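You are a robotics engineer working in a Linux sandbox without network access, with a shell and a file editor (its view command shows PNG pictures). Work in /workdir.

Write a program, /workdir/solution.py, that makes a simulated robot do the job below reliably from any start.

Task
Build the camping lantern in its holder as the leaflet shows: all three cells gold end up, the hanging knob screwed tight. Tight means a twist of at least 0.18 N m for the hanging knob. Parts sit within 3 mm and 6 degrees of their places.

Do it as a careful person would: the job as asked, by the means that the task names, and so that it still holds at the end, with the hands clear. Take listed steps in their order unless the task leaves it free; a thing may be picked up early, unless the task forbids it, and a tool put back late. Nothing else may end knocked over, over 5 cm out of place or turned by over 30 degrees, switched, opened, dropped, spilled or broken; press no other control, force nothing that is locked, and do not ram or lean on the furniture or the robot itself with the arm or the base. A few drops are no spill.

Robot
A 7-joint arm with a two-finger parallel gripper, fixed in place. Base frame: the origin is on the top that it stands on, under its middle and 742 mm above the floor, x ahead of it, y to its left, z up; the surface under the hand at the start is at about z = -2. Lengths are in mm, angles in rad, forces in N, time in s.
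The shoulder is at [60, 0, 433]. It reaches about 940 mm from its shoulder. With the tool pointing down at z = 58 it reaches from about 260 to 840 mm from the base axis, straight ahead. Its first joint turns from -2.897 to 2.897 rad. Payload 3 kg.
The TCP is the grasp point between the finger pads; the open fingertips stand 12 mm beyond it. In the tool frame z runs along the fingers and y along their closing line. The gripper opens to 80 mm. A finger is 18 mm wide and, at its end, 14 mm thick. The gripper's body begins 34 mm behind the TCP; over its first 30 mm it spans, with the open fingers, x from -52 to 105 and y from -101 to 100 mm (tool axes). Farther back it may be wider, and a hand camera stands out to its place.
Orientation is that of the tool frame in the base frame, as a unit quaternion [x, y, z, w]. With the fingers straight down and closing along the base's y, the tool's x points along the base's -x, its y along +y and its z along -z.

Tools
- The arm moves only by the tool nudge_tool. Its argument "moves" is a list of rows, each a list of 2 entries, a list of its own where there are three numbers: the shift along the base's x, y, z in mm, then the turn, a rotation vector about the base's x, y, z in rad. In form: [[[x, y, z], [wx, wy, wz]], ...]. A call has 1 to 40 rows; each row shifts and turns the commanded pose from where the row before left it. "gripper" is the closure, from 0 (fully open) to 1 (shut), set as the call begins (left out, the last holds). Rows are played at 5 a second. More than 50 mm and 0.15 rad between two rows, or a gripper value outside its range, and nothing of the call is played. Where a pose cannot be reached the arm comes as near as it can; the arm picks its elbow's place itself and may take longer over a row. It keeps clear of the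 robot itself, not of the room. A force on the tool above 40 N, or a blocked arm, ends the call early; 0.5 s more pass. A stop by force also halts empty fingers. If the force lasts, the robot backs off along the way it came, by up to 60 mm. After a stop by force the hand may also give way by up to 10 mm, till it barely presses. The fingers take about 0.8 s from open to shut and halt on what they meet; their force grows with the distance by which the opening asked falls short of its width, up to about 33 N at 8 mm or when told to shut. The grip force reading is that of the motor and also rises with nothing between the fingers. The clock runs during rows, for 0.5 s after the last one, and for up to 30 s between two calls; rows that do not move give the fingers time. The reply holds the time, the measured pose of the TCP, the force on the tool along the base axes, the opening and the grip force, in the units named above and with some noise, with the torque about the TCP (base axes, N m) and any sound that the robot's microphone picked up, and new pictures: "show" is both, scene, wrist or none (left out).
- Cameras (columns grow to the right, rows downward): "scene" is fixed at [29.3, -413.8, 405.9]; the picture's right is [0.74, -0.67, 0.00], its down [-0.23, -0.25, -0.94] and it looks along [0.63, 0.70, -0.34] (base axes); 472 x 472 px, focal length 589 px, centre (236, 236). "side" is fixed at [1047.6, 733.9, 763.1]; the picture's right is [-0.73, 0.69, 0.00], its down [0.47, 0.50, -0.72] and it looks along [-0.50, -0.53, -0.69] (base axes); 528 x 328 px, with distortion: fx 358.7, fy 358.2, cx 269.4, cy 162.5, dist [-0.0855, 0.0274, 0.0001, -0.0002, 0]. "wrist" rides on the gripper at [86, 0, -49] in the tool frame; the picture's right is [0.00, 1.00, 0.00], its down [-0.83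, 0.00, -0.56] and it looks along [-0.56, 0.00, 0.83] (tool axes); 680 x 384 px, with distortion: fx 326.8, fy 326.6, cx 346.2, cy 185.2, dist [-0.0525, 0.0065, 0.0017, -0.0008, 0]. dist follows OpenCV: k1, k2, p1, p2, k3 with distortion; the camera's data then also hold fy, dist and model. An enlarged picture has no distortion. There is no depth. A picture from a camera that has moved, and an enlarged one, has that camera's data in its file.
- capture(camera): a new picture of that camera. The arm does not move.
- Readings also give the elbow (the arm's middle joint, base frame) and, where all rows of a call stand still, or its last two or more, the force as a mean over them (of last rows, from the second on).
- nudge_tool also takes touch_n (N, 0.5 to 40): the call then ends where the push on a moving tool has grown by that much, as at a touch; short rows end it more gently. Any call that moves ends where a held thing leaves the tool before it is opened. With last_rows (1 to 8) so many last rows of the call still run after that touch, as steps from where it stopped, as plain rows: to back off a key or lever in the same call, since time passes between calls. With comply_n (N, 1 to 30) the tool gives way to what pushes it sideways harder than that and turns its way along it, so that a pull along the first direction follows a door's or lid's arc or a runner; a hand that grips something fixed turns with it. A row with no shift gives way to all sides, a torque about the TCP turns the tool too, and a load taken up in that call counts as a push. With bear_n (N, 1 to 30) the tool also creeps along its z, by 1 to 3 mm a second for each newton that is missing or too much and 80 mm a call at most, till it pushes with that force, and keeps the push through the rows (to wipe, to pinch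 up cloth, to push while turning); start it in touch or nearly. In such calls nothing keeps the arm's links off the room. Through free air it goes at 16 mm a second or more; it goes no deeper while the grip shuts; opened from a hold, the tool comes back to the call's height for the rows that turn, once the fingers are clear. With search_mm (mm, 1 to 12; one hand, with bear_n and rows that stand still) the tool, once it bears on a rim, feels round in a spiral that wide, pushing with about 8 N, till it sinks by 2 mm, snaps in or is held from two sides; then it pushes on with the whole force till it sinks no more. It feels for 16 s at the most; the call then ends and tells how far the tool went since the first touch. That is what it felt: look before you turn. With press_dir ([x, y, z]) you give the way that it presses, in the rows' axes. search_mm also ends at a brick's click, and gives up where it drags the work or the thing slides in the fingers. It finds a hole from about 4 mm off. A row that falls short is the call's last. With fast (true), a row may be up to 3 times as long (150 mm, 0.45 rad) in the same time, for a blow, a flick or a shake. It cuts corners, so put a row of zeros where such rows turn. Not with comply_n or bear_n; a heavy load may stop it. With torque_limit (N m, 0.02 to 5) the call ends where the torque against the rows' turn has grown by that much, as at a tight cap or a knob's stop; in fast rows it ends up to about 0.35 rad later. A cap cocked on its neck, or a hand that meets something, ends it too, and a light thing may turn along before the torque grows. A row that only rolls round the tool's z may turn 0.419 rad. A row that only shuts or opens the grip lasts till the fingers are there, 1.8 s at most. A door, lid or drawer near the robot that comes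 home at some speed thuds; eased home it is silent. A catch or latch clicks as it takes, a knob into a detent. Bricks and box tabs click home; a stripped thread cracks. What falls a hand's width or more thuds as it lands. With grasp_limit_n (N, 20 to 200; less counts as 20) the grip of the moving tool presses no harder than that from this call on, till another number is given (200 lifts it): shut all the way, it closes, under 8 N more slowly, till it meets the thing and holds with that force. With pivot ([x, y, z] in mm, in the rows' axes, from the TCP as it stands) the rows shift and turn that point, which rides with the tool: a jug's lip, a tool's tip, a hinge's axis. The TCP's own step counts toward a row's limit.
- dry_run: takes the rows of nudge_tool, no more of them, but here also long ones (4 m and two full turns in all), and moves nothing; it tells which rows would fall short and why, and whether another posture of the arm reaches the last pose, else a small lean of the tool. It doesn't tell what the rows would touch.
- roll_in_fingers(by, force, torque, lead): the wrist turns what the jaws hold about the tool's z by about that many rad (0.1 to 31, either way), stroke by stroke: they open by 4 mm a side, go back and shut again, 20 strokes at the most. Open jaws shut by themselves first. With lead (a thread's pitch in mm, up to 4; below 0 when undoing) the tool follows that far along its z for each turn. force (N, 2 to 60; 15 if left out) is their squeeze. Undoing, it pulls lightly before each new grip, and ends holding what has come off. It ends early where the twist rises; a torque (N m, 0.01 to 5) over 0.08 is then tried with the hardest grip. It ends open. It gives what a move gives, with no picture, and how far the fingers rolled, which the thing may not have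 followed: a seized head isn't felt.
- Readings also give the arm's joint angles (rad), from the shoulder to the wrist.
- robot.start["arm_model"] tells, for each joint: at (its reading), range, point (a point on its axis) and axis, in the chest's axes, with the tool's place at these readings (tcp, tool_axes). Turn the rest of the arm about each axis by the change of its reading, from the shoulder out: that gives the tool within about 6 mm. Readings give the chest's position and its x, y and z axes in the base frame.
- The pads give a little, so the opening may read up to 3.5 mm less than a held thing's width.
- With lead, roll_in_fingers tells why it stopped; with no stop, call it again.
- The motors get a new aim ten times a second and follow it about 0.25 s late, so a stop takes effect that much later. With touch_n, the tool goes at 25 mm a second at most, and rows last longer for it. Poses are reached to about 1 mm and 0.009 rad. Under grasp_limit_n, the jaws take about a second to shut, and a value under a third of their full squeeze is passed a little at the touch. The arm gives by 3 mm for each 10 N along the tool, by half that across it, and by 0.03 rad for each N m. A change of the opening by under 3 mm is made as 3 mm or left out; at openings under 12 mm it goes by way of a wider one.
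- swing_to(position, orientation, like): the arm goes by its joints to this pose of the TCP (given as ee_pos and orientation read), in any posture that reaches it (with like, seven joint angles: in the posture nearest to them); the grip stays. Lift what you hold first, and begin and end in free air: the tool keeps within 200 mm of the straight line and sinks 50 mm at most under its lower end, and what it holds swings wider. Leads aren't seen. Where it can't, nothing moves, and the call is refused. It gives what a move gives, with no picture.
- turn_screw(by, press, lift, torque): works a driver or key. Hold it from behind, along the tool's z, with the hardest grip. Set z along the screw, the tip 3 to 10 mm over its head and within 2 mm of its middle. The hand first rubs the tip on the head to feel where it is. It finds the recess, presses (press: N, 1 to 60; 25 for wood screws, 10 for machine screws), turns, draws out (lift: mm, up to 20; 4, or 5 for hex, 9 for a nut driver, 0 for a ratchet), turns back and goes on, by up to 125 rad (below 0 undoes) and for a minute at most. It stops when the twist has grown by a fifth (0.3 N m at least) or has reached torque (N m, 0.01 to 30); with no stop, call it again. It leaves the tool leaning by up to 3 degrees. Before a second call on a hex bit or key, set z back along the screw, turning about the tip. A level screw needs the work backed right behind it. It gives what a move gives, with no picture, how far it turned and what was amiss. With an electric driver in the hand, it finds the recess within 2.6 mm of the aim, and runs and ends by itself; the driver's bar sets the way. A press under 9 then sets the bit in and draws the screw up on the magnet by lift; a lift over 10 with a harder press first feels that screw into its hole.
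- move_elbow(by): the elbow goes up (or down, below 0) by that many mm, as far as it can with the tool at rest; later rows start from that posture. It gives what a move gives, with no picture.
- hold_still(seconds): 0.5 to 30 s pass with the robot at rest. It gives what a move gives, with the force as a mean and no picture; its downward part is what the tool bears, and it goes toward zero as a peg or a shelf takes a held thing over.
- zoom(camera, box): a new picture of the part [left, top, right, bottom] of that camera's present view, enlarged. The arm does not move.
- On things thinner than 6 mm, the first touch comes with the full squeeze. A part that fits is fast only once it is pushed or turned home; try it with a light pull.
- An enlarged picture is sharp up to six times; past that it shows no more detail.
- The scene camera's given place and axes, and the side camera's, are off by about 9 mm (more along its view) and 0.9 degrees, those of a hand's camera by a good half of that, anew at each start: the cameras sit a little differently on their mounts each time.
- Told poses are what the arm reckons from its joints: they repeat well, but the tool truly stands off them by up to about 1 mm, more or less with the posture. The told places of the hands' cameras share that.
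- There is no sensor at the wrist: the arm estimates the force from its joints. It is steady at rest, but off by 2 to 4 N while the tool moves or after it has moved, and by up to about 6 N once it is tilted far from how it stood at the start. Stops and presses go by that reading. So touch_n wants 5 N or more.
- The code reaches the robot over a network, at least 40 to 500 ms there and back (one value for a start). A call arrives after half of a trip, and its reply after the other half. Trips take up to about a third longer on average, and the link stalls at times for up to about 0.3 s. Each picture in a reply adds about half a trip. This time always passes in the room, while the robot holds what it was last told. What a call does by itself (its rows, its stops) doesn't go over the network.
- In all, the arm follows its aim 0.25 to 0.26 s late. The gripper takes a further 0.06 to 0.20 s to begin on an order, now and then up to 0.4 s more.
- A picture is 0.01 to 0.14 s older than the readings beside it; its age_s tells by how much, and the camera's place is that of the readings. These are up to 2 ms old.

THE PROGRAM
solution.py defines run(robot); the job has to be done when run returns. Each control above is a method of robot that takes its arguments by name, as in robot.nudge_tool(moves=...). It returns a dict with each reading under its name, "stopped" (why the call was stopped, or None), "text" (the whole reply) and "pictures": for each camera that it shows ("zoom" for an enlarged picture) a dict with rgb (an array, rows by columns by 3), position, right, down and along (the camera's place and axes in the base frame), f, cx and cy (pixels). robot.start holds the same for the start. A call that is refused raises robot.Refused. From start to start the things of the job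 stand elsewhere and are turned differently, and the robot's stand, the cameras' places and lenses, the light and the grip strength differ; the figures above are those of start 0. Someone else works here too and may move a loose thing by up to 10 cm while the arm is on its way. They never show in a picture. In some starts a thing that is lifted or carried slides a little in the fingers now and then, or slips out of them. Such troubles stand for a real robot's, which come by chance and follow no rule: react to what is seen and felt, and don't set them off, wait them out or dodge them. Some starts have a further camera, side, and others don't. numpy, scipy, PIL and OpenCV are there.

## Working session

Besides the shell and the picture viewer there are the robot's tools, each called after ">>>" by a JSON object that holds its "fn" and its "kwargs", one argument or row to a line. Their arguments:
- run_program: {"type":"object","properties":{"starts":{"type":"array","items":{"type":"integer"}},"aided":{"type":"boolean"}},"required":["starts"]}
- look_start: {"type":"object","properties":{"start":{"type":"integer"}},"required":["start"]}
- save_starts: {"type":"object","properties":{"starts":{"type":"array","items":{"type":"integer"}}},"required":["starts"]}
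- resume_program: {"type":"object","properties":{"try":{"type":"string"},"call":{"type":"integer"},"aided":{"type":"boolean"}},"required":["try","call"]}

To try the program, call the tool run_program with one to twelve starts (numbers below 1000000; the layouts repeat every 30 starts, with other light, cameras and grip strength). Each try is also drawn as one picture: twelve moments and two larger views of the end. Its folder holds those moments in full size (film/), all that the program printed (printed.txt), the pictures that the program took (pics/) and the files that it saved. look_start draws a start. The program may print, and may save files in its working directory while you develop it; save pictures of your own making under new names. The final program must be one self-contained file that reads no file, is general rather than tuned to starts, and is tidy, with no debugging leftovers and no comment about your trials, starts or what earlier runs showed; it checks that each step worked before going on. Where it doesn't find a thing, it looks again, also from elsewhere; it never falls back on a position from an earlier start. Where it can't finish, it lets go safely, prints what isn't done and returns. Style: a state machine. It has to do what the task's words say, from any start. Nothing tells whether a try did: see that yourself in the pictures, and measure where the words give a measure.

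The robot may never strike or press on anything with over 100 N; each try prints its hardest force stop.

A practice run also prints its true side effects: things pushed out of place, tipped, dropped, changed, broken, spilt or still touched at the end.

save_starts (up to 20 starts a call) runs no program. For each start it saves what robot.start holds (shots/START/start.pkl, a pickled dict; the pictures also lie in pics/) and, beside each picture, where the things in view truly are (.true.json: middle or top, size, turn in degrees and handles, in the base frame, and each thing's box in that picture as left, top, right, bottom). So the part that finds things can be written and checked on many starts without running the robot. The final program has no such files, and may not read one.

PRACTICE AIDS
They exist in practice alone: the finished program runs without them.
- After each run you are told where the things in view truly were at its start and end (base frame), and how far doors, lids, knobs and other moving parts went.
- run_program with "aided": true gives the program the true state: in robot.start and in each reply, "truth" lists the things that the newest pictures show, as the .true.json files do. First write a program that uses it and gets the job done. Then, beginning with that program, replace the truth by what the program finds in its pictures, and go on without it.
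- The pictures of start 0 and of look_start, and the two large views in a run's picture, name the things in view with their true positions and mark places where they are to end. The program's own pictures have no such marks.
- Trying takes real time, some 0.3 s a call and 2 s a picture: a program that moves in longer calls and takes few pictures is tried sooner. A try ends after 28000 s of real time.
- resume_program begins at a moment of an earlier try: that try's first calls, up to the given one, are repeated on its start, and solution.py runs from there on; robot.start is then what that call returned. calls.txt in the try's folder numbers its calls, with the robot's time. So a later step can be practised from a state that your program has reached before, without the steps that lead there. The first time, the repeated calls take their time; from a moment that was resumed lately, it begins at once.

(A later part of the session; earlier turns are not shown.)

```bash
cd /workdir; cat src/b_kinematics.py src/f_room.py
```

```text
# ---------------------------------------------------------------- kinematics

LEAST_REACH = 285.0     # from the shoulder to the wrist, with the elbow well short of its end


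def tool_rotation(azimuth, lean):
    """Fingers down, leaning toward `azimuth`; the camera is behind, low for a positive lean."""
    return turn(UP * azimuth) @ turn([0, np.pi - lean, 0])


class Kinematics:
    """Forward and inverse kinematics from the arm's own model, for many postures at once."""

    def __init__(self, start):
        model = start["arm_model"]
        chest = Pose(start["chest position"], np.array(start["chest axes"]).T)
        self.zero = np.array(model["at"])
        margin = np.array([0.05, 0.05, 0.05, 0.09, 0.08, 0.05, 0.15])
        self.low, self.high = np.array(model["range"]).T + [margin, -margin]
        self.high[0] = 2.05                         # beyond it, the elbow meets the robot's mast
        self.low[2], self.high[2] = -1.6, 1.6       # the elbow stays up
        self.points = chest(model["point"])
        self.axes = unit(np.array(model["axis"]) @ chest.R.T)
        self.tool = chest @ Pose(model["tcp"], np.array(model["tool_axes"]).T)
        self.shoulder = self.points[0]

    def confine(self, azimuth):
        """Keeps the arm on the side of its work, since the rest of the room is not known."""
        self.low[0], self.high[0] = np.clip(azimuth + np.array([-1.6, 1.6]), self.low[0], self.high[0])

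    def forward(self, q):
        """The tool's place and axes, and each joint's place and axis, for each row of q."""
        q = np.atleast_2d(q)
        R, shift = np.tile(np.eye(3), (len(q), 1, 1)), np.zeros((len(q), 3))
        points, axes = [], []
        for point, axis, angle in zip(self.points, self.axes, (q - self.zero).T):
            points.append(R @ point + shift)
            axes.append(R @ axis)
            R = R @ turn(angle[:, None] * axis)
            shift = points[-1] - R @ point
        return R @ self.tool.p + shift, R @ self.tool.R, np.stack(points, 1), np.stack(axes, 1)

    def solve(self, poses, near, easing=0, facing_counts=True):
        """Postures for the poses, from `near` on, and their strain (infinite where there is none).

        For `easing` steps the elbow gives way toward less strain.
        """
        p, R = np.array([pose.p for pose in poses]), np.array([pose.R for pose in poses])
        q = np.clip(np.atleast_2d(near), self.low, self.high)
        for step in range(easing + 20):
            at, facing, points, axes = self.forward(q)
            twist = Rotation.from_matrix(R @ facing.transpose(0, 2, 1)).as_rotvec()
            error = np.hstack([(p - at) / 300, facing_counts * twist])
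            Jt = np.concatenate([np.cross(axes, at[:, None] - points) / 300, facing_counts * axes], axis=2)
            ease = np.clip(-0.15 * self.strain(q)[1], -0.1, 0.1) * (step < easing)
            change = np.zeros_like(q)
            for _ in range(2):      # the second time without the joints that have come to an end
                Jt = Jt * ~((q <= self.low) & (change < 0) | (q >= self.high) & (change > 0))[..., None]
                J = Jt.transpose(0, 2, 1)
                rest = error[..., None] - J @ ease[..., None]
                change = ease + (Jt @ np.linalg.solve(J @ Jt + 1e-3 * np.eye(6), rest))[..., 0]
            change /= np.maximum(1, np.abs(change).max(axis=1, keepdims=True) / 0.3)
            q = np.clip(q + change, self.low, self.high)
        return q, np.where(np.linalg.norm(error, axis=1) < 0.002, self.strain(q)[0], np.inf)

    def raised(self, posture, points, floor):
        """A posture near the given one that has these points of the tool no lower than the floor."""
        pose = self.pose(posture)
        lift = floor - pose(points)[:, 2].min()
        if lift < 10:
            return posture
        wrist = self.forward(posture)[2][0, 5] - self.shoulder + lift * UP
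        cramped = np.sqrt(max(LEAST_REACH ** 2 - wrist[2] ** 2, 0)) - np.hypot(*wrist[:2])
        pose = pose.shifted(lift * UP + max(cramped, 0) * heading(bearing(wrist)))
        q, strain = self.solve([pose], posture)
        if strain[0] == np.inf or np.abs(q - posture).max() > 0.9:
            q, _ = self.solve([pose], posture, facing_counts=False)
        return q[0]

    def pose(self, posture):
        p, R, _, _ = self.forward(posture)
        return Pose(p[0], R[0])

    def postures(self, poses, count=24):
        """That many tries at a posture for each pose, pose by pose, and their strain."""
        seeds = np.random.default_rng(0).uniform(self.low, self.high, (count, 7))
        seeds[:, [1, 3, 5]] = 0.7, 1.9, 0.8
        return self.solve([pose for pose in poses for _ in seeds], np.tile(seeds, (len(poses), 1)), easing=50)

    def strain(self, q):
        """How awkward postures are, and the slope of that: a swung elbow, joints near their ends."""
        weight = np.array([0, 0, 1.0, 0, 0.15, 0, 0])
        low = self.low + [0.4, 0.4, 0.4, 0.8, 0.35, 0.6, 0.4]
        high = self.high - [0.2, 0.3, 0.4, 0.25, 0.35, 0.4, 0.4]
        beyond = q - np.clip(q, low, high)
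        return (weight * q ** 2 + 5 * beyond ** 2).sum(axis=1), 2 * (weight * q + 5 * beyond)


# ---------------------------------------------------------------- what the hand must keep clear of

LIFT = 110.0        # how far a part goes straight up from the table: enough to pass over the others
FOREARM_RADIUS = 75.0
HOVER = 5.0         # how far over its rest a part is planned for, where the fingertips come as low as it
BACK_OFF = 60.0     # how far a leaning hand draws back from the rod before it turns
OTHER_LEANS = [0, 0.2, -0.2, 0.45, -0.45, -0.7]
REGRIP_COST, CLEARING_COST = 4.0, 6.0


def box_points(low, high, pitch):
    """Points all over the surface of a box."""
    steps = [np.linspace(a, b, int(np.ceil(abs(b - a) / pitch)) + 1) for a, b in zip(low, high)]
    points = np.stack(np.meshgrid(*steps), axis=-1).reshape(-1, 3)
    return points[(np.isclose(points, low) | np.isclose(points, high)).any(axis=1)]


def finger_pieces(gap, pitch, margin=0.0):
    """The pad, the slanted shank and the root of each finger, as points in the tool frame."""
    pad = box_points([-9 - margin, -margin, -6 - margin], [9 + margin, 14 + margin, 12 + margin], pitch)
    shank = box_points([-10 - margin, 7 - margin, -24], [10 + margin, 15 + margin, -6], pitch)
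    shank[:, 1] -= 0.62 * (shank[:, 2] + 6)
    root = box_points([-11 - margin, 17 - margin, -36], [11 + margin, 27 + margin, -24], pitch)
    return [(piece + [0, gap / 2, 0]) * [1, side, 1] for piece in (pad, shank, root) for side in (1, -1)]


def outside(*excess):
    """The signed distance from a body, given by how much points exceed it in each direction."""
    excess = np.stack(excess)
    return np.linalg.norm(np.maximum(excess, 0), axis=0) + np.minimum(excess.max(axis=0), 0)


@dataclass
class Drum:
    pose: Pose
    radius: float
    low: float
    high: float

    def distance(self, points):
        x, y, z = np.moveaxis(self.pose.inverse()(points), -1, 0)
        return outside(np.hypot(x, y) - self.radius, np.maximum(z - self.high, self.low - z))


@dataclass
class Block:
    pose: Pose
    half: tuple

    def distance(self, points):
        return outside(*np.moveaxis(np.abs(self.pose.inverse()(points)) - self.half, -1, 0))

    def points(self, pitch=999):
        return self.pose(box_points(np.negative(self.half), self.half, pitch))


# The hand with its camera, in the tool frame: as blocks, and as points on them.
HAND_BLOCKS = [Block(Pose([0, 0, -47]), (21, 102, 13)), Block(Pose([0, 0, -92.5]), (31, 104, 32.5)),
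               Block(Pose([0, 0, -147.5]), (45, 100, 22.5)), Block(Pose([0, 0, -192.5]), (42, 42, 92.5)),
               Block(Pose([-38.5, 0, -65.5]), (13.5, 19, 20.5)),
               Block(Pose([97, 0, -68], turn([0, -0.6, 0])), (14, 17, 14)),
               Block(Pose([58, 0, -91], turn([0, -0.4, 0])), (33, 6, 6))]
HAND = np.vstack([block.points(pitch) for block, pitch in zip(HAND_BLOCKS, (9, 16, 30, 30, 6, 7, 9))])
SIGHT = np.linspace([35, 0, -20], [80, 0, -45], 8)      # between the fingers and the camera
ROBOT_PLATE = Block(Pose([-33, 46, 84]), (180, 171, 16))


def robot_bodies(shoulder):
    """The robot's own plate, column and mast."""
    return [ROBOT_PLATE, Drum(Pose(shoulder), 70, -500, 110), Drum(Pose([-166, 169, 0]), 35, -100, 2000)]


def leaflet_bodies(leaflet):
    """The leaning leaflet, with a margin, and the wall behind it, whose place is less sure farther aside."""
    return [Block(leaflet @ Pose([0, 15, 108], turn([-0.494, 0, 0])), (222, 58, 160)),
            Block(leaflet @ Pose([0, 1120, 0]), (420, 1000, 1500)),
            Block(leaflet @ Pose([0, 1200, 0]), (2000, 1000, 1500))]


def distance_to(bodies, points):
    return np.min([body.distance(points) for body in bodies], axis=0)


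def forearm_points(kinematics, postures):
    """The middles of balls that enclose the elbow and the forearm, which bulges to one side near the wrist."""
    _, _, joints, axes = kinematics.forward(postures)
    back = np.array([290, 230, 170, 110, 55, 0, 170, 110, 55, 0])[:, None]
    aside = np.array([0, 0, 0, 0, 0, 0, 45, 60, 65, 70])[:, None]
    elbow = joints[:, 3, None] + np.array([[-55], [55]]) * axes[:, 3, None]
    return np.hstack([elbow, joints[:, 5, None] - back * axes[:, 4, None] + aside * axes[:, 5, None]])


def opening(width):
    return min(width + 22, FULL_GAP)


def holding(held, place, azimuth):
    """The tool's pose that stands a held part upright at the place, with the fingers toward the azimuth."""
    R = aligning(tool_rotation(0, 0) @ held.axis, UP) @ tool_rotation(0, 0)
    R = turn(azimuth * UP) @ R
    return Pose(place - R @ held.p, R)


def way_out(grip):
    """The direction in which the hand leaves a grip: up, and away from the robot's plate if that is near."""
    local = ROBOT_PLATE.pose.inverse()(grip.p)
    away = (local - np.clip(local, np.negative(ROBOT_PLATE.half), ROBOT_PLATE.half)) * [1, 1, 0]
    away, across = unit(away) * (np.linalg.norm(away) < 120), grip.R[:, 1] * [1, 1, 0]
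    return UP + 0.6 * away - 0.3 * (away @ across) * across


@dataclass(eq=False)
class Part:
    kind: Shape
    pose: Pose

    @property
    def middle(self):
        return self.pose(self.kind.height / 2 * UP)

    @property
    def tilt(self):
        return angle_between(self.pose.axis, UP)

    @property
    def fallen(self):
        return self.tilt > 0.4

    def settle(self, pose):
        """Takes on the pose, but without its turn about the axis, and upright if it nearly is."""
        self.pose = pose
        R = turn(bearing(pose.axis) * UP) @ turn([0, self.tilt, 0])
        self.pose = Pose(pose.p, R) if self.tilt > 0.09 else Pose(pose.p)

    def grips(self):
        """Sets of the tool's poses, each with its dislike and its width; only the first suits the fitting."""
        kind, top = self.kind, self.pose
        if self.fallen and kind is DECK:                        # its tip is on the table
            top = top @ Pose(-20 * UP)
        if self.fallen and kind is CELL and self.tilt < 1.2:    # it may lean out of a well on the next cell
            top = top @ Pose(9 * UP)

        def at_top(leans):
            poses = [top.spun(spin) @ kind.held(lean).inverse() for lean in leans for spin in AZIMUTHS]
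            return poses, 2 * np.repeat(np.abs(leans) - abs(leans[0]), len(AZIMUTHS)), kind.width

        def across(heights, azimuths, width):
            leans = (0.7, 0.5, 0.35, 0.18, 0, -0.18, -0.35, -0.5, -0.7, -0.85)
            pads = self.pose(np.outer(heights, UP)) + 3 * UP
            turns = [tool_rotation(bearing(self.pose.axis) + azimuth, lean) for lean in leans for azimuth in azimuths]
            poses = [Pose(pad - PAD_MIDDLE * R[:, 2], R) for R in turns for pad in pads]
            return poses, np.array([3 * angle_between(-pose.axis, self.pose.axis) for pose in poses]), width

        if not self.fallen:
            return [at_top([kind.lean]), at_top(OTHER_LEANS + [kind.lean + self.tilt])]
        if self.tilt > 2.8:
            return Part(kind, Pose(self.pose(kind.height * UP))).grips()
        handle = kind.height * np.array([0.2, 0.5, 0.8]) if len(kind.solids) == 1 else [kind.grip + 4]
        ways = [at_top(self.tilt - np.array([0.87, 0.72])), at_top(np.array([0.7, 0.5, 0.25]) - self.tilt),
                across(handle, AZIMUTHS[::12], kind.width), across([kind.height / 2], AZIMUTHS[6::12], kind.height)]
        return [(poses, dislike, width) for poses, dislike, width in ways if width < FULL_GAP - 8]

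    def bodies(self, margin=0.0):
        return [Drum(self.pose, radius + margin, low - margin, high + margin)
                for radius, low, high in self.kind.solids]

    def hulls(self, margin=1.5):
        return [self.pose(hull) for hull in self.kind.hulls(margin)]


@dataclass
class Reach:
    """A pose of the tool, how awkward it is, and the loose parts in its way.

    The hand comes to it from the pose `via`, which it takes on in that `posture`.
    """
    cost: float = np.inf
    pose: Pose = None
    via: Pose = None
    posture: np.ndarray = None
    blockers: list = field(default_factory=list)
    width: float = 0.0      # of what it grips

    @property
    def effort(self):
        return self.cost + CLEARING_COST * len(self.blockers)

    @property
    def free(self):
        return self.cost < np.inf and not self.blockers


class Bench:
    """What stands where, and how the hand can get at it."""

    def __init__(self, arm):
        self.arm = arm
        self.base = self.leaflet = None
        self.loose, self.fitted = [], []
        self.cleared = []       # places where a part stood in the way

    @property
    def table(self):
        return 0.0 if self.base is None else self.base.p[2]

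    def under(self, point):
        return np.array([point[0], point[1], self.table])

    def outward(self, place):
        return bearing(place - self.arm.kinematics.shoulder)

    def missing(self, kind):
        return ORDER.count(kind) > sum(part.kind is kind for part in self.loose + self.fitted)

    def fixtures(self):
        return robot_bodies(self.arm.kinematics.shoulder) + (leaflet_bodies(self.leaflet) if self.leaflet else [])

    def lantern(self, rod=ROD_HEIGHT):
        if self.base is None:
            return []
        return ([Block(self.base, half) for half in HOLDER] + [b for part in self.fitted for b in part.bodies()]
                + [Drum(self.base, BASE_RADIUS + 2, 0, BASE_HEIGHT - 12), Drum(self.base, ROD_RADIUS, 0, rod)])

    def obstacles(self):
        return self.fixtures() + self.lantern() + [body for part in self.loose for body in part.bodies()]

    def hulls(self, before=None, eye=None):
        """What the known things fill; or only those that may hide a part from the eye."""
        things, hulls = self.loose + self.fitted + [Part(BASE, self.base)], [ROBOT_PLATE.points()]
        if before is None:
            hulls += [Block(self.base, np.add(HOLDER[0], 2)).points()]
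            hulls += [self.leaflet(LEAFLET_CORNERS)] if self.leaflet else []
        elif self.is_perched(before):
            return things[-1].hulls()[1:]       # the rod alone
        else:
            near = level_distance(before.pose.p, eye) - 10
            things = [thing for thing in things if level_distance(thing.pose.p, eye) < near]
            hulls *= bool(ROBOT_PLATE.distance(np.linspace(before.pose.p, eye, 100)).min() < before.kind.radius)
        return hulls + [hull for thing in things for hull in thing.hulls()]

    def is_vacant(self, part):
        """Whether there is room for such a part at its place; it may overlap the holder."""
        bodies = [body for body in self.obstacles() if getattr(body, "half", None) not in HOLDER]
        return distance_to(bodies, self.under(part.middle) + 6 * UP) > 0.6 * part.kind.radius

    def other_rests(self, part):
        """How else a part may rest at its place: the knob in any of its ways, others propped on the holder."""
        kind, place = part.kind, self.under(part.middle)
        tilts = kind.falls if kind is KNOB else (0.17, 0.34) if self.props(part) and not part.fallen else ()
        return [Pose(place), part.pose] + [kind.lying(place, way, tilt) for tilt in tilts for way in AZIMUTHS[::2]]

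    def is_perched(self, part):
        """Whether it is a cell that rests on the holder or on the base, but not in its seat."""
        return part.kind is CELL and self.props(part) and distance_to(self.lantern(), part.middle) > 8

    def props(self, part):
        """Whether the part reaches over the holder."""
        return distance_to(self.lantern(), self.under(part.middle)) < part.kind.radius

    def rod_room(self, places, turns):
        """How far the hand keeps from the rod in these poses; the rod is thin enough to pass between its points."""
        if self.base is None:
            return np.inf
        rod = self.base(np.outer(np.linspace(BASE_HEIGHT, ROD_HEIGHT - 11, 12), UP))
        return distance_to(HAND_BLOCKS, (rod - np.array(places)[:, None]) @ turns).min(axis=1) - ROD_RADIUS

    def best(self, poses, gaps, bodies, vias=None, dislike=0.0, ignored=None):
        """The least awkward of the poses: the least strain, the most room, the least dislike."""
        kinematics, top = self.arm.kinematics, [Drum(Pose(np.zeros(3)), 5000, -500, self.table)]
        others = [part for part in self.loose if part is not ignored]
        hand = np.vstack([HAND, SIGHT] + [piece for gap in gaps for piece in finger_pieces(gap, 6)])
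        vias = vias or poses
        hands = np.array([pose(hand) for pose in poses])
        if level_distance(poses[0].p, vias[0].p) > 1:
            hands = np.hstack(np.linspace(hands, [via(hand) for via in vias], 4))
        room = np.minimum(distance_to(bodies, hands).min(axis=1),
                          self.rod_room([pose.p for pose in poses], [pose.R for pose in poses]))
        free = np.flatnonzero((room > 3) & (hands[..., 2].min(axis=1) > self.table + 2.5))
        if not len(free):
            return Reach()
        postures, cost = kinematics.postures([poses[k] for k in free])
        index = np.repeat(free, len(cost) // len(free))
        above, strain = kinematics.solve([vias[k] for k in index], postures, easing=10)
        below, _ = kinematics.solve([poses[k] for k in index], above)
        forearms = np.hstack([forearm_points(kinematics, q) for q in (postures, above, below)])
        room, blocked = room[index], np.zeros((len(index), len(others)), bool)
        for k, part in enumerate(others):
            beside = np.minimum(distance_to(part.bodies(3), hands).min(axis=1)[index],
                                distance_to(part.bodies(), forearms).min(axis=1) - FOREARM_RADIUS)
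            blocked[:, k] = beside < 3
            room = np.where(blocked[:, k], room, np.minimum(room, beside))
        links = distance_to(bodies + top, forearms).min(axis=1) - FOREARM_RADIUS
        askew = np.abs([pose.R[2, 1] for pose in poses])
        cost += (dislike + 6 * askew)[index] + 6 * np.exp(-room / 8)
        cost += np.where(links > 0, 4 * np.exp(-np.abs(links) / 15), np.inf)
        cost += 0.3 * strain + 0.3 * ((above - postures) ** 2).sum(axis=1)
        cost += 0.02 * ((above - self.arm.joints) ** 2).sum(axis=1)
        cost += sum(3 * np.exp(-10 * ((above - failed) ** 2).sum(axis=1)) for failed in self.arm.failed)
        k = (cost + CLEARING_COST * blocked.sum(axis=1)).argmin()
        blockers = [others[i] for i in np.flatnonzero(blocked[k])]
        return Reach(cost[k], poses[index[k]], vias[index[k]], above[k], blockers)

    def route(self, goal, load):
        """Postures that lead to the goal posture, no higher than it takes to pass all things; or None."""
        kinematics, start = self.arm.kinematics, self.arm.joints
        points = np.vstack([HAND[::3], SIGHT, *finger_pieces(self.arm.gap, 10), *load])
        bodies, routes = self.obstacles() + [Drum(Pose(np.zeros(3)), 5000, -500, self.table + 55)], []
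        for floor in np.arange(LIFT if self.leaflet else 280, 300, 42):
            first, last = (kinematics.raised(posture, points, self.table + floor) for posture in (start, goal))
            stations = np.linspace(first, last, int(np.abs(last - first).max() / 1.2) + 2)
            stations = [kinematics.raised(posture, points, self.table + floor) for posture in stations] + [goal]
            postures = np.vstack([np.linspace(a, b, 12) for a, b in zip([start] + stations, stations)])
            places, turns, _, _ = kinematics.forward(postures)
            hands = points @ turns.transpose(0, 2, 1) + places[:, None]
            links = distance_to(bodies, forearm_points(kinematics, postures)).min(axis=1) - FOREARM_RADIUS
            room = np.minimum(distance_to(bodies, hands).min(axis=1), np.minimum(links, self.rod_room(places, turns)))
            risk = 20 * np.linalg.norm(np.diff(hands, axis=0), axis=2).mean(axis=1) @ np.exp(-room[1:] / 9)
            if room.min() > min(room[0], room[-1], 0) - 5:
                routes.append((floor + risk, stations))
            if routes and risk < 42:
                break
        note('  route', [int(r[0]) for r in routes], room.min())
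        return min(routes, key=lambda route: route[0])[1] if routes else None

    def go(self, reach, load=()):
        """Takes the hand and its load (points in the tool frame) to where the reach begins, if a way is free."""
        self.arm.withdraw()
        route = self.route(reach.posture, load)
        self.arm.failed.append(reach.posture)
        if route:
            self.arm.travel(route, reach.via)
            self.arm.failed.pop()
        return route is not None

    def plan_grip(self, part, at_once=False):
        """A grip that suits the part's fitting, unless another is much less effort; `at_once`, only a free one."""
        plan, lift, bodies = Reach(), LIFT, self.lantern()
        if level_distance(part.pose.p, self.base.p) < part.kind.radius:     # it is on the rod
            lift, bodies = self.table + ROD_HEIGHT + 25 - part.pose.p[2], self.lantern(rod=ROD_HEIGHT - 8)
        for k, (poses, dislike, width) in enumerate(part.grips()):
            room = distance_to(part.bodies(), np.array([pose(HAND) for pose in poses])).min(axis=1)
            dislike = dislike + REGRIP_COST * (k > 0) + np.where(room > 3, 0, np.inf)
            if plan.effort > dislike.min():
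                vias = [pose.shifted(lift * way_out(pose)) for pose in poses]
                other = self.best(poses, [opening(width), width], bodies + self.fixtures(), vias, dislike, part)
                if other.effort < plan.effort and (other.free or not at_once):
                    plan = replace(other, width=width)
        return plan

    def plan_fit(self, kind, held, seat, neighbours=()):
        """A cell goes in with the fingers toward the rod; all else has the rod between the fingers."""
        azimuths, bodies = AZIMUTHS, self.lantern(rod=ROD_HEIGHT - 8)
        rise, back = ROD_HEIGHT + 25 - kind.seat, 0
        if kind is CELL:
            rise, back = kind.entry + 14 - kind.seat, BACK_OFF
            azimuths = bearing(self.base.p - seat) + np.linspace(-0.8, 0.8, 17)
            bodies = self.lantern() + [b for place in neighbours for b in Part(CELL, Pose(place)).bodies()]
        poses = [holding(held, seat + HOVER * UP * (kind is KNOB), azimuth) for azimuth in azimuths]
        vias = [pose.shifted(rise * UP) @ Pose(-back * UP) for pose in poses]
        return self.best(poses, [kind.width + 8], bodies + self.fixtures(), vias)

    def next_seat(self, kind):
        """Of the free seats, the one that would be the hardest to get at once the others are taken."""
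        seats = self.free_seats(kind)
        return max(seats, key=lambda seat: sum(
            min(self.plan_fit(kind, kind.held(kind.lean), seat, others).cost, 20)
            for others in ([], [other for other in seats if other is not seat])))

    def free_seats(self, kind):
        seats = [place + kind.seat * UP for place in (self.base(WELLS) if kind is CELL else [self.base.p])]
        return [seat for seat in seats
                if all(level_distance(seat, part.pose.p) > 10 for part in self.fitted if part.kind is kind)]

    def free_places(self, kind):
        """Roomy places near the holder and well within reach, the best first."""
        places = np.vstack([self.base.p + radius * heading(AZIMUTHS) for radius in (170, 200)])
        reach = level_distance(places, self.arm.kinematics.shoulder)
        room = distance_to(self.obstacles(), places + UP) - kind.radius
        merit = np.minimum(room, 80) - np.abs(reach - 520) / 6
        merit -= sum(100 * (level_distance(places, place) < 90) for place in self.cleared)
        return [places[k] for k in np.argsort(-merit) if room[k] > 20]

    def plan_rest(self, kind, held):
        """A free place for a held part, where it rests as upright as the grip allows and is easy to take again."""
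        places, plan = self.free_places(kind)[:8], Reach()
        for tilt in (0, *kind.falls, np.pi):
            asides = (np.pi / 2, -np.pi / 2, 0) if tilt in kind.falls else [0]
            for aside, place in product(asides, places):
                rest = kind.lying(place, bearing(place - self.base.p) + aside, tilt)
                poses = [rest.shifted(HOVER * UP).spun(spin) @ held.inverse() for spin in AZIMUTHS]
                vias = [pose.shifted(LIFT * UP) for pose in poses]
                reach = self.best(poses, [opening(self.arm.gap)], self.obstacles(), vias)
                if reach.free and reach.cost < plan.cost:
                    reach.cost += min(self.plan_grip(Part(kind, rest)).effort, 30)
                    plan = min(plan, reach, key=lambda reach: reach.cost)
                if plan.cost < 2 * REGRIP_COST:
                    break
            if plan.free:
                break
        return plan
```

```bash
cd /workdir; cat src/g_arm.py src/h_scout.py
```

```text
# ---------------------------------------------------------------- the arm

class Trouble(Exception):
    """A step did not go as planned. The weight tells how much that counts toward giving up."""

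    def __init__(self, text, weight=1):
        super().__init__(text)
        self.weight = weight


def line(start, goal, step, swing=0.13):
    """Evenly spaced poses from just after `start` to `goal`."""
    shift, twist = goal.p - start.p, turn_between(start.R, goal.R)
    count = int(np.ceil(max(np.linalg.norm(shift) / step, np.linalg.norm(twist) / swing, 1)))
    return [Pose(start.p + shift * k / count, turn(twist * k / count) @ start.R) for k in range(1, count + 1)]


def apart(a, b):
    """How far two poses differ; a rad counts as about 100 mm."""
    return np.linalg.norm(a.p - b.p) + 70 * np.linalg.norm(a.R - b.R)


def slid(a, b):
    """The same for a round part, whose turn about its axis does not count."""
    return np.linalg.norm(a.p - b.p) + 50 * angle_between(a.axis, b.axis)


def azimuth_and_lean(R):
    azimuth = np.arctan2(-R[..., 0, 1], R[..., 1, 1])
    return azimuth, np.arctan2((R[..., 2] * heading(azimuth)).sum(axis=-1), -R[..., 2, 2])


class Arm:
    """The robot's controls in absolute poses, and the hand's camera."""

    def __init__(self, robot):
        self.robot = robot
        self.kinematics = Kinematics(robot.start)
        self.read(robot.start)
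        self.aim = self.pose
        self.lens = View(robot.start["pictures"]["wrist"])
        self.told_camera = self.pose.inverse() @ self.lens.told
        self.mount = Pose(np.zeros(3))
        self.trail = []         # the poses that it has passed since it last travelled
        self.failed = []        # postures from which it did not get to its goal

    def read(self, reply):
        self.pose = Pose(reply["ee_pos"], Rotation.from_quat(reply["orientation"]).as_matrix())
        self.joints = np.array(reply["joint angles"])
        self.gap, self.stopped = reply["finger_gap"], reply["stopped"]
        self.leant = "leant on" in reply["text"]
        self.struck = any(word in (self.stopped or "") for word in ("blocked", "passed its limit"))
        self.at_rest = False

    def come_to_rest(self):
        """A picture is older than the camera's told place, so the two agree only once the arm has settled."""
        for _ in range(4):
            if not self.at_rest:
                before = self.pose
                self.read(self.robot.hold_still(seconds=0.5))
                self.at_rest = self.miss(before) < 1.0

    def follow(self, poses, **options):
        """Plays the poses as rows; False if something stopped the arm before the last."""
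        for first in range(0, len(poses), 40):
            path = [self.aim] + poses[first:first + 40]
            rows = [[(b.p - a.p).tolist(), turn_between(a.R, b.R).tolist()] for a, b in zip(path, path[1:])]
            self.read(self.robot.nudge_tool(moves=rows, **options))
            self.aim = path[-1]
            if self.stopped:
                passed = [pose for a, b in zip(path, path[1:]) for pose in [a] + line(a, b, 0.3, 0.01)]
                self.aim = min(passed, key=self.miss)
            if "bear_n" in options or self.miss(self.aim) > 12:
                self.aim = self.pose
            if self.stopped or self.leant or self.miss(path[-1]) > 12:
                return False
        return True

    def miss(self, pose):
        return apart(self.pose, pose)

    def move(self, goal, step=20.0):
        """Goes straight to the goal through free air."""
        self.trail.append(self.aim)
        if not self.follow(line(self.aim, goal, step)):
            raise Trouble(f"a move ended early ({self.stopped or 'out of reach'})")

    def feel(self, goal, force=6.0, step=3.0):
        """Goes slowly toward the goal; True if it got there without a touch."""
        self.trail.append(self.aim)
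        return self.follow(line(self.aim, goal, step), touch_n=force)

    def withdraw(self):
        """Goes back up the way it came down, as far as it can."""
        poses = [self.aim]
        while self.trail:
            pose = self.trail.pop()
            if pose.p[2] > poses[-1].p[2] + 1:
                poses += line(poses[-1], pose, 20)
        if not self.follow(poses[1:]) and self.stopped:
            raise Trouble(f"the way up ended early ({self.stopped})")

    def set_gap(self, gap):
        self.follow([self.aim] * 2, gripper=float(np.clip(1 - gap / FULL_GAP, 0, 1)))

    def roll(self, **options):
        self.read(self.robot.roll_in_fingers(**options))
        self.aim = self.pose

    def travel(self, route, goal):
        """Goes by the joints through the postures of the route, the last of which is at the goal."""
        kinematics = self.kinematics
        if self.joints[3] > kinematics.high[3] + 0.04:     # folded so far, the arm refuses to swing
            self.follow([self.aim.shifted(20 * heading(bearing(self.aim.p - kinematics.shoulder)))])
        stations = [(posture, kinematics.pose(posture)) for posture, following in zip(route, route[1:])
                    if min(np.abs(posture - other).max() for other in (self.joints, following)) > 0.03]
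        for posture, pose in stations + [(route[-1], goal)]:
            before = self.joints, self.pose
            if not self.swing(posture, pose):
                trouble = Trouble(f"a swing ended early ({self.stopped})")
                if self.struck:
                    self.swing(*before)
                    trouble.weight = 4
                raise trouble

    def swing(self, posture, pose, halvings=3):
        """Whether it gets to that posture and pose; it takes shorter swings if the robot refuses a long one."""
        try:
            self.read(self.robot.swing_to(position=pose.p.tolist(), like=posture.tolist(),
                                          orientation=Rotation.from_matrix(pose.R).as_quat().tolist()))
        except self.robot.Refused:
            if not halvings:
                raise
            halfway = (self.joints + posture) / 2
            return (self.swing(halfway, self.kinematics.pose(halfway), halvings - 1)
                    and self.swing(posture, pose, halvings - 1))
        self.aim = pose if self.miss(pose) < 6 and not self.stopped else self.pose
        return self.aim is pose

    def looking(self, target, azimuth, slant, distance):
        """The tool's pose that aims the camera at the target, slanting toward that azimuth."""
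        along = self.told_camera.axis
        R = tool_rotation(azimuth, slant - angle_between(along, UP))
        return Pose(target - R @ self.told_camera(distance * UP), R)

    def picture(self, points=None):
        """The hand camera's view, enlarged to the given points, with the fingers marked unseen."""
        self.come_to_rest()
        size = np.array(self.lens.rgb.shape[1::-1])
        low, high = np.zeros(2), size
        if points is not None:
            pixels = self.lens.pixels((self.pose @ self.told_camera @ self.mount).inverse()(points))
            low = np.clip(pixels.min(axis=0), 0, size - 40)
            high = np.clip(pixels.max(axis=0), low + 40, size)
        reply = self.robot.zoom(camera="wrist", box=[int(v) for v in (*low, *high)])
        view = View(reply["pictures"]["zoom"], self.mount)
        self.pose = view.told @ self.told_camera.inverse()
        return view.behind([self.pose(piece) for piece in finger_pieces(self.gap, 100, margin=1.0)])


# ---------------------------------------------------------------- looking for things

# Views of the base that tell the camera's mount: azimuth, slant, distance, and how far aside it aims.
HIGH_VIEWS = [(-np.pi / 2, 0.3, 300, 110), (0, 0.65, 380, 0), (0, 0.2, 270, 0),
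              (np.pi / 2, 0.3, 300, -110), (np.pi, 0.55, 360, 0)]
LOW_VIEWS = [(-0.9, 1.0, 290, 0), (0, 1.0, 290, 0), (0.9, 1.0, 290, 0)]
# Where a survey looks, outward and to the left of the holder: near it, and farther off.
NEAR_AIMS = [(0, 0), (270, 0), (-250, 0), (120, 200), (-140, 200), (-140, -200), (120, -200), (400, 0)]
FAR_AIMS = [(0, 130), (0, -130), (-30, 380), (-230, 330), (-30, -380), (-230, -330)]
ANY_REST = [6, 6, 6, 0.22, 0.22, 0.22]      # how far off the pose of a cell may be that is not on the table


class Scout:
    """Finds things with the cameras and keeps the bench up to date."""

    def __init__(self, arm, bench):
        self.arm, self.bench = arm, bench
        self.sightings = []     # views of the base, each with the base's pose as it shows there

    def look_at(self, target, distance, azimuths=AZIMUTHS[::3], slants=(0, 0.2, 0.4, 0.6)):
        """Aims the hand's camera at the target, if it can; the first slant is the best."""
        arm, bench = self.arm, self.bench
        poses = [arm.looking(target, azimuth, slant, distance) for slant in slants for azimuth in azimuths]
        dislike = 4 * np.repeat(np.subtract(slants, slants[0]), len(azimuths)) ** 2
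        reach = bench.best(poses, [FULL_GAP], bench.obstacles(), dislike=dislike)
        return reach.free and bench.go(reach)

    def sight_base(self, place):
        """Whether the base stands near the place; if so, that is its first sighting."""
        place = spot_base(self.arm.picture()) if self.look_at(place, 430) else None
        if place is None:
            return False
        view = self.arm.picture(place + BASE_HEIGHT * UP + 80 * heading(AZIMUTHS))
        base, fit = best_fit(view, BASE, [Pose(place)], [20, 20, 32, 0, 0, 0])
        show(view, BASE, base, fit, Pose(place))
        if fit.match > 0.6:
            self.sightings = [(view, base)]
            self.arm.kinematics.confine(self.bench.outward(base.p))
        return fit.match > 0.6

    def calibrate(self, outlooks):
        """Measures the base and the camera's mount, from these further views and the earlier ones."""
        arm, (first, base) = self.arm, self.sightings[0]
        top, outward = base.p + BASE_HEIGHT * UP, self.bench.outward(base.p)
        for azimuth, slant, distance, aside in outlooks:
            target = top + aside * heading(outward + azimuth + np.pi / 2)
            if self.look_at(target, distance, outward + azimuth + np.array([0, -0.2, 0.2]), [slant]):
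                view = arm.picture(top + 62 * heading(AZIMUTHS))
                seen, fit = fit_pose(view, BASE, base, [24, 24, 24, 0, 0, 0.13])
                note('  calview', fit.match, seen.p)
                if fit.match > 0.7:
                    self.sightings.append((view, seen))
        mount, base, miss = calibrate(*zip(*self.sightings))
        note('CAL', mount.p, base.p, miss)
        if len(self.sightings) < 4 or miss > 1.8:
            raise Trouble("the views of the base do not agree")
        first = copy(first)
        arm.mount, first.pose = mount, first.told @ mount
        self.bench.base = square_with_holder(first, base)

    def close_up(self, part, margin=12):
        view = self.arm.picture(np.vstack(part.hulls(margin)))
        return view.behind(self.bench.hulls(part, view.pose.p))

    def confirm(self, part, view=None, new=False):
        """Whether the part shows about where it is thought to be; if so, its pose is made exact.

        Without a view, it takes a close-up, which also tells whether the part rests in another way.
        """
        kind, close = part.kind, view is None
        view = self.close_up(part) if close else view.behind(self.bench.hulls(part, view.pose.p))
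        if close and self.bench.is_perched(part):
            pose, fit = fit_pose(view, kind, part.pose, np.multiply(ANY_REST, 0.6))
        else:
            pose, fit = best_fit(view, kind, [part.pose], [5, 5, 1, 0, 0, 0.14 * part.fallen])
            pose = pose.shifted((part.pose.p - pose.p) * UP)
        if close and 0.25 < fit.match < (0.85 if kind is KNOB else 0.6):
            other, other_fit = best_fit(view, kind, self.bench.other_rests(part), [6, 6, 2, 0.1, 0.1, 0.27])
            note('  other rests %.2f -> %.2f tilt %.2f' % (fit.match, other_fit.match, angle_between(other.axis, UP)))
            if other_fit.match > max(fit.match + 0.05, 0.7):
                pose, fit = other, other_fit
        if close: show(view, kind, pose, fit, part.pose)
        if fit.match < (0.5 if new and not close else 0.6) or fit.seen < 0.5:
            return False
        part.settle(pose)
        if not part.fallen and not self.bench.props(part):
            part.pose = Pose(self.bench.under(part.middle))
        return not new or part.fallen or face_level(view, kind, pose) > 0

    def scan(self, view, spot):
        """Checks the loose parts in the present view, and looks in it for the missing ones."""
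        bench = self.bench
        for part in list(bench.loose):
            outline = view.project(np.vstack(part.hulls()))
            visible = view.behind(bench.hulls(part, view.pose.p)).shows(outline).mean() > 0.9
            if visible and not self.confirm(part, view) and not self.confirm(part):
                note('GONE', part.kind.name, part.pose.p)
                bench.loose.remove(part)
        for spotter in spot:
            for kind in filter(bench.missing, dict.fromkeys(ORDER)):
                parts = [Part(kind, pose) for pose in spotter(view.behind(bench.hulls()), kind, bench.table)]
                for part in list(filter(bench.is_vacant, parts))[:8]:
                    if bench.missing(kind) and self.confirm(part, view, True) and self.confirm(part, None, True):
                        note('FOUND', kind.name, part.pose.p, part.tilt)
                        bench.loose.append(part)

    def scan_base(self):
        """Looks, from three sides, for a missing cell on the base or on its holder."""
        bench, top, views = self.bench, self.bench.base(BASE_HEIGHT * UP), []
        known = [hull for part in bench.loose for hull in part.hulls()]
        for azimuths in AZIMUTHS.reshape(3, -1):
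            if bench.missing(CELL) and self.look_at(top, 270, azimuths[2:-2], (0.6, 0.4)):
                views.append(self.arm.picture(top + 110 * heading(AZIMUTHS)))
        poses = spot_perched([view.behind(known) for view in views], bench.base.p)
        if poses:
            pose, match = stereo_fit(views, CELL, poses, ANY_REST)
            note('PERCHED', [(Part(CELL, pose).middle - bench.base.p, Part(CELL, pose).tilt, match)], poses[0](15 * UP) - bench.base.p)
            if match > 0.5 and bench.is_perched(Part(CELL, pose)):
                bench.loose.append(Part(CELL, pose))

    def around(self, aims):
        base = self.bench.base.p
        return [Pose(base, turn(self.bench.outward(base) * UP))([*aim, 0]) for aim in aims]

    def survey_views(self, places):
        """Wide views of these places on the table, each taken when it is asked for."""
        azimuths = self.bench.outward(self.bench.base.p) + AZIMUTHS[::12]
        for place in places:
            if self.look_at(place, 490, azimuths, (0, 0.15, -0.15, 0.3, -0.3, 0.5, -0.5)):
                yield self.arm.picture()

    def held_pose(self, kind, held):
        """A held part's pose in the tool frame, as the camera sees it now; None if it does not show."""
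        view = self.arm.picture(np.vstack(Part(kind, self.arm.pose @ held).hulls(14)))
        tool = self.arm.pose
        pose, fit = best_fit(view, kind, [tool @ held], [1.5, 3, 1, 0, 0, 0], tool)
        note('  hold steady %.2f' % fit.match)
        for slide, swings in ((6, [0]), (10, [0, -0.25, 0.25, -0.5, 0.5])):
            if fit.match < (0.92 if slide == 6 else 0.7):
                starts = [tool @ Pose(np.zeros(3), turn([0, swing, 0])) @ held for swing in swings]
                other, other_fit = best_fit(view, kind, starts, [slide, 3, slide, 0.03, 0.14, 0], tool)
                note('  hold slid %.2f' % other_fit.match)
                if other_fit.match > max(fit.match + 0.08, 0.75):
                    pose, fit = other, other_fit
        show(view, kind, pose, fit, tool @ held)
        seen = tool.inverse() @ pose
        seen = seen.shifted(Part(kind, seen).middle * [0, -1, 0])       # the pads hold it midway between them
        return seen if fit.match > 0.5 and fit.seen > 0.3 else None

    def height_over(self, kind, seat):
        """How far over its seat a part that was let go sits; None if it does not show there."""
        shape = CELL_HEAD if kind is CELL else kind
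        for again in (False, True):
            if again:
                self.look_at(seat + kind.height * UP, 240, slants=(0.6, 0.5, 0.4))
            view = self.close_up(Part(kind, Pose(seat)))
            pose, fit = best_fit(view, shape, [Pose(seat + 3 * UP)], [1.5, 1.5, 8, 0, 0, 0])
            show(view, kind, pose, fit, Pose(seat))
            if fit.match > 0.4 and fit.seen > 0.4:
                return pose.p[2] - seat[2]
        return None
```

```bash
cd /workdir; cat src/i_job.py src/a_geometry.py
```

```text
# ---------------------------------------------------------------- the job

TIGHT = 0.33            # N m on the knob; the task asks for 0.18 at least
THREAD_LEAD = 1.0
FIRM = 40.0             # a squeeze under which the pads do not ride over the knob's lobes
SQUEEZE = 4.0           # how far under a part's width the fingers aim
SEATED = 2.5            # how far over its seat a part may show and count as home
MOST_TROUBLES, MOST_STEPS = 11, 90      # for each part


class Job:
    """The state machine. Each state is a method that does one step and returns the next state."""

    def __init__(self, robot):
        self.robot, self.arm = robot, Arm(robot)
        self.bench = Bench(self.arm)
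        self.scout = Scout(self.arm, self.bench)
        self.part = None        # the part in work
        self.held = None        # its pose in the tool frame, while the hand has it
        self.width = 0.0        # and its width between the pads
        self.reach = None       # the plan for its grip or its fitting
        self.seat = None        # where the part that is due is to go
        self.placed = False     # whether it was left there and is still to be checked
        self.tight = False      # whether the knob has taken the full twist
        self.troubles = self.steps = 0

    def run(self):
        state = self.find_holder
        while state and self.troubles <= MOST_TROUBLES and self.steps <= MOST_STEPS:
            note('STATE', state.__name__)
            state = self.attempt(state)
        self.finish()

    def attempt(self, state):
        self.steps += 1
        try:
            return state()
        except (Trouble, self.robot.Refused) as trouble:
            print(f"{state.__name__}: {trouble}")
            note('TROUBLE', trouble)
            self.troubles += getattr(trouble, "weight", 1)
            return self.recover

    @property
    def due(self):
        """The kind of part that is to go on next; None once all are on."""
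        return next(iter(ORDER[len(self.bench.fitted):]), None)

    def approach(self):
        if not self.bench.go(self.reach, Part(self.part.kind, self.held).hulls(0) if self.held else []):
            raise Trouble("the arm has no free way")

    def descend(self, goal):
        """Goes on from the approach where nothing should be met; if something is, that posture is avoided."""
        if not self.arm.feel(goal, 8, 4.5):
            self.arm.failed.append(self.reach.posture)
            raise Trouble(f"the way down is not free ({self.arm.stopped})", weight=3 if self.arm.leant else 1)

    def has_part(self):
        return self.held is not None and abs(self.arm.gap - self.width) < SQUEEZE - 1.5

    def check_hold(self):
        """Measures how the part sits in the fingers; False if the camera cannot tell."""
        if not self.has_part():
            raise Trouble(f"the {self.part.kind.name} has left the fingers")
        seen = self.scout.held_pose(self.part.kind, self.held)
        self.held = seen or self.held
        return seen is not None

    def height_over(self, place):
        return (self.arm.pose @ self.held).p[2] - place[2]

    def over(self, place, height):
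        """The tool's pose that has the held part upright at that height over the place."""
        return holding(self.held, place + height * UP, azimuth_and_lean(self.reach.pose.R)[0])

    # ---- states

    def find_holder(self):
        pictures = self.robot.start["pictures"]
        places = [spot_base(View(pictures[camera])) for camera in ("scene", "side", "wrist") if camera in pictures]
        for place in [place for place in places if place is not None] + list(550 * heading(np.arange(2, -2, -0.7))):
            if self.scout.sight_base(place):
                self.scout.calibrate(HIGH_VIEWS)
                return self.find_leaflet
        raise Trouble("the lantern base is nowhere to be seen")

    def find_leaflet(self):
        """Once the leaflet's place is known, the hand can go low for more views of the base."""
        views = list(self.scout.survey_views(self.scout.around(NEAR_AIMS[2::-1])))
        self.bench.leaflet = spot_leaflet(views, self.bench.base.p)
        note('LEAFLET', self.bench.leaflet and self.bench.leaflet.p)
        if self.bench.leaflet:
            self.scout.calibrate(LOW_VIEWS)
        return self.survey

    def survey(self):
        """Looks for the missing parts: on the lantern, where the hand was, round the holder, and farther off."""
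        bench, scout = self.bench, self.scout
        here = [bench.under(self.arm.pose.p)] if self.part else []
        rounds = [(here + scout.around(NEAR_AIMS + FAR_AIMS), [spot_standing, spot_lying, spot_upturned])]
        self.arm.set_gap(FULL_GAP)
        if self.part:
            scout.scan_base()
        else:
            rounds.insert(0, (scout.around(NEAR_AIMS), [spot_standing]))
        for places, spot in rounds:
            for view in scout.survey_views(places):
                scout.scan(view, spot)
                if not any(map(bench.missing, ORDER)):
                    return self.choose
        if any(part.kind is self.due for part in bench.loose):
            return self.choose
        raise Trouble(f"no {self.due.name} is to be seen", weight=6)

    def choose(self):
        """Chooses the part to take: the one that is due, unless another stands in the way of that."""
        bench, kind = self.bench, self.due
        grips = {part: bench.plan_grip(part) for part in bench.loose if part.kind is kind}
        if not grips:
            return self.survey
        self.seat = bench.next_seat(kind)
        fit = bench.plan_fit(kind, kind.held(kind.lean), self.seat)
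        note('CHOOSE', kind.name, [(round(g.cost, 1), len(g.blockers)) for g in grips.values()], fit.cost, len(fit.blockers))
        if fit.cost == np.inf:
            print(f"the hand cannot get at the place of the {kind.name}")
            return None
        in_way = list(filter(bench.is_perched, bench.loose)) + fit.blockers
        part = min(grips, key=lambda part: grips[part].effort - CLEARING_COST * (part in in_way))
        self.part = next((other for other in grips[part].blockers + in_way if other is not part), part)
        return self.inspect

    def inspect(self):
        """Looks whether the part and its neighbours are still where they were, and plans the grip."""
        before = list(self.bench.loose)
        self.arm.set_gap(FULL_GAP)
        if self.scout.look_at(self.part.middle, 380):
            self.scout.scan(self.arm.picture(), [spot_standing])
        if len(self.bench.loose) < len(before):
            return self.survey
        if self.bench.loose != before:
            return self.choose
        parts = [self.part] + self.bench.plan_grip(self.part).blockers
        for part in parts[::-1] if self.part.kind is self.due else parts:
            self.reach = self.bench.plan_grip(part, at_once=True)
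            if self.reach.free:
                self.part = part
                return self.grip
        self.bench.loose = [part for part in self.bench.loose if part not in parts]     # to be looked for anew
        raise Trouble(f"the hand cannot get at the {self.part.kind.name}", weight=3)

    def grip(self):
        """Comes down astride the part, with a last look just over it, shuts the fingers and lifts."""
        arm, part, kind, goal = self.arm, self.part, self.part.kind, self.reach.pose
        way, held = way_out(goal), goal.inverse() @ part.pose
        depth = np.vstack(part.hulls(0))[:, 2].max() - goal(np.vstack(finger_pieces(0, 100)))[:, 2].min()
        note('GRIP', kind.name, part.pose.p, np.array(azimuth_and_lean(goal.R)), self.reach.cost, self.reach.posture)
        self.width = self.reach.width
        arm.set_gap(opening(self.width))
        self.approach()
        self.descend(goal.shifted((depth + 22) * way))
        self.bench.loose.remove(part)
        if not self.scout.confirm(part):
            raise Trouble(f"the {kind.name} is no longer where it was")
        goal = part.pose @ held.inverse()
        if np.linalg.norm(turn_between(self.reach.pose.R, goal.R)) > 0.25:      # it rests in another way
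            self.bench.loose.append(part)
            return self.choose
        self.descend(goal.shifted((depth + 8) * way))
        self.descend(goal)
        arm.set_gap(self.width - SQUEEZE)
        self.held = arm.pose.inverse() @ part.pose
        if not self.has_part():
            raise Trouble(f"the fingers did not meet the {kind.name} as they should")
        arm.withdraw()
        self.check_hold()
        if kind is self.due:
            return self.carry
        self.bench.cleared.append(part.pose.p)
        return self.set_down

    def set_down(self):
        """Puts the held part down at a free place, upright if it can be, and easy to take again."""
        arm, kind = self.arm, self.part.kind
        self.check_hold()
        self.reach, planned = self.bench.plan_rest(kind, self.held), self.held
        if not self.reach.free:
            raise Trouble(f"there is no free place for the {kind.name}")
        note('SETDOWN', kind.name, self.reach.pose.p, self.reach.cost)
        self.approach()
        self.check_hold()
        if slid(planned, self.held) > 4:
            return self.set_down
        rest = self.reach.pose.shifted(-HOVER * UP)
        self.descend(rest.shifted(12 * UP))
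        arm.feel(rest.shifted(-8 * UP), 6, 2)
        self.part.settle(rest @ planned)
        self.bench.loose.append(self.part)
        self.held = None
        arm.set_gap(opening(self.width))
        arm.withdraw()
        return self.choose

    def carry(self):
        """Takes the part over its seat, and sees how it sits in the fingers there."""
        kind, planned = self.part.kind, self.held
        self.reach = self.bench.plan_fit(kind, self.held, self.seat)
        note('FIT', kind.name, self.reach.cost, len(self.reach.blockers), self.reach.posture)
        if not self.reach.free or not kind.leans[0] < azimuth_and_lean(self.reach.pose.R)[1] < kind.leans[1]:
            return self.set_down
        self.approach()
        if not self.check_hold():
            raise Trouble(f"the {kind.name} does not show in the fingers as it should")
        return self.carry if slid(planned, self.held) > 3 else self.insert

    def insert(self):
        """Lowers the part by touch; where it keeps catching on the way, the hand feels round for the opening."""
        arm, kind, seat, planned = self.arm, self.part.kind, self.seat, self.held
        mouth = kind.entry - kind.seat
        if kind is not CELL:
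            arm.move(self.over(seat, ROD_HEIGHT + 16 - kind.seat), 5)
        if kind.entry < ROD_HEIGHT:
            self.descend(self.over(seat, mouth + 14))
            self.check_hold()
        for _ in range(3):
            if slid(planned, self.held) > 4:
                return self.carry
            arm.feel(self.over(seat, max(min(mouth + 5, self.height_over(seat)), 0)), 7, 3)
            for searching in (False, False, True):
                if searching:
                    arm.follow([arm.aim] * 3, bear_n=8, search_mm=3, press_dir=[0, 0, -1])
                else:
                    arm.feel(self.over(seat, -kind.press), 6, 2.5)
                note('  SEARCH' if searching else '  DOWN', kind.name, (arm.pose @ self.held).p - seat)
                if not self.has_part() or self.height_over(seat) < kind.short:
                    return self.release
            arm.move(arm.aim.shifted(6 * UP), 3)
            self.check_hold()
        raise Trouble(f"the {kind.name} did not go home")

    def release(self):
        self.held, self.placed = None, True
        self.arm.set_gap(max(self.width + 8, self.arm.gap))
        self.arm.move(self.arm.aim.shifted(55 * UP), 15)
        return self.verify

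    def verify(self):
        """Looks whether the part sits where it should."""
        kind = self.part.kind
        height = self.scout.height_over(kind, self.seat)
        note('VERIFY', kind.name, height)
        self.placed = False
        if height is None or height < -2 * SEATED:
            raise Trouble(f"the {kind.name} is not in its place")
        self.part.pose = Pose(self.seat + height * UP)
        if kind is KNOB and not (self.tight and height < SEATED):
            return self.screw
        if height > SEATED:
            self.bench.loose.append(self.part)
            raise Trouble(f"the {kind.name} sits {height:.0f} mm too high")
        self.bench.fitted.append(Part(kind, Pose(self.seat)))
        self.arm.withdraw()
        self.troubles = self.steps = 0
        return self.stand_clear if kind is KNOB else self.choose

    def screw(self):
        """Gives the knob a few turns from straight above; one that has jammed is backed off first.

        The elbow wanders and the fingers creep down with the strokes, so each round begins with a new approach.
        """
        arm, self.placed = self.arm, True
        self.reach = self.bench.plan_fit(KNOB, KNOB.held(0), self.part.pose.p)
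        if not self.reach.free:
            raise Trouble("the hand cannot get over the knob")
        arm.set_gap(opening(KNOB.width))
        self.approach()
        self.descend(self.reach.pose.shifted(-HOVER * UP))
        jammed, self.tight = self.tight, False
        if jammed:
            arm.roll(by=-7, force=FIRM, lead=-THREAD_LEAD)
        arm.roll(by=25, force=FIRM, lead=THREAD_LEAD, torque=TIGHT)
        self.tight = "torque asked for" in (arm.stopped or "")
        self.troubles += 2 if jammed else 0.5
        return self.release

    def stand_clear(self):
        self.scout.look_at(self.bench.base.p, 490)

    def recover(self):
        """Gets the hand clear after trouble."""
        if self.has_part():
            self.arm.withdraw()
            return self.set_down
        if self.held:
            self.held = None
            self.placed = self.part.kind is self.due and level_distance(self.arm.pose.p, self.seat) < 80
            self.arm.set_gap(self.width + 8)
        self.arm.withdraw()
        if self.placed:
            return self.verify
        if self.due:
            return self.survey if self.bench.base else self.find_holder
        return None

    def let_go(self):
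        """The last resort: lowers the held part till it rests on whatever is under it."""
        self.arm.feel(self.arm.aim.shifted((self.bench.table - self.arm.aim.p[2]) * UP))
        self.held = None
        self.arm.set_gap(opening(self.width))
        self.arm.withdraw()

    def finish(self):
        """Leaves the hand empty and clear, and tells what is not done."""
        state = self.attempt(self.recover)
        for _ in range(6):
            if state in (self.recover, self.set_down):
                state = self.attempt(state)
        if self.has_part():
            self.attempt(self.let_go)
        left = [kind.name for kind in ORDER[len(self.bench.fitted):]]
        print("Not done: " + ", ".join(left) if left else "The lantern is built.")


def run(robot):
    Job(robot).run()
"""Builds the camping lantern: three cells, lamp deck, diffuser, globe, hood and hanging knob.

The states, in class Job: find_holder -> find_leaflet -> survey; then for each part
choose -> inspect -> grip -> carry -> insert -> release -> verify (and screw, for the knob); at last stand_clear.
set_down parks a part that is in the way or badly held, and recover follows any step that fails.

Lengths are in mm, angles in rad, forces in N.
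"""
from copy import copy
from dataclasses import dataclass, field, replace
from itertools import product

import cv2
import numpy as np
from scipy import ndimage
from scipy.spatial.transform import Rotation

UP = np.array([0.0, 0.0, 1.0])
AZIMUTHS = np.arange(24) * np.pi / 12


# ---------------------------------------------------------------- geometry

def unit(v):
    v = np.asarray(v, float)
    return v / np.maximum(np.linalg.norm(v, axis=-1, keepdims=True), 1e-12)


def turn(vector):
    return Rotation.from_rotvec(vector).as_matrix()


def turn_between(start, end):
    return Rotation.from_matrix(end @ start.T).as_rotvec()


def heading(angle):
    """The level unit vector(s) at that bearing."""
    return np.stack([np.cos(angle), np.sin(angle), np.zeros_like(angle)], axis=-1)


def bearing(v):
    return float(np.arctan2(v[1], v[0]))


def level_distance(a, b):
    return np.linalg.norm((np.asarray(a) - np.asarray(b))[..., :2], axis=-1)


def angle_between(a, b):
    return float(np.arccos(np.clip(unit(a) @ unit(b), -1, 1)))


def aligning(a, b):
    """The least turn that takes direction a to direction b."""
    return turn(unit(np.cross(a, b)) * angle_between(a, b))


@dataclass
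class Pose:
    p: np.ndarray
    R: np.ndarray = field(default_factory=lambda: np.eye(3))

    def __post_init__(self):
        self.p = np.array(self.p, float)

    def __call__(self, points):
        return np.asarray(points, float) @ self.R.T + self.p

    def __matmul__(self, other):
        return Pose(self(other.p), self.R @ other.R)

    def inverse(self):
        return Pose(-self.R.T @ self.p, self.R.T)

    def shifted(self, by):
        return Pose(self.p + by, self.R)

    def spun(self, angle):
        return Pose(self.p, self.R @ turn(angle * UP))

    @property
    def axis(self):
        return self.R[:, 2]


def small_pose(x):
    """A pose from three shifts and a rotation vector."""
    return Pose(x[:3], turn(x[3:6]))
```

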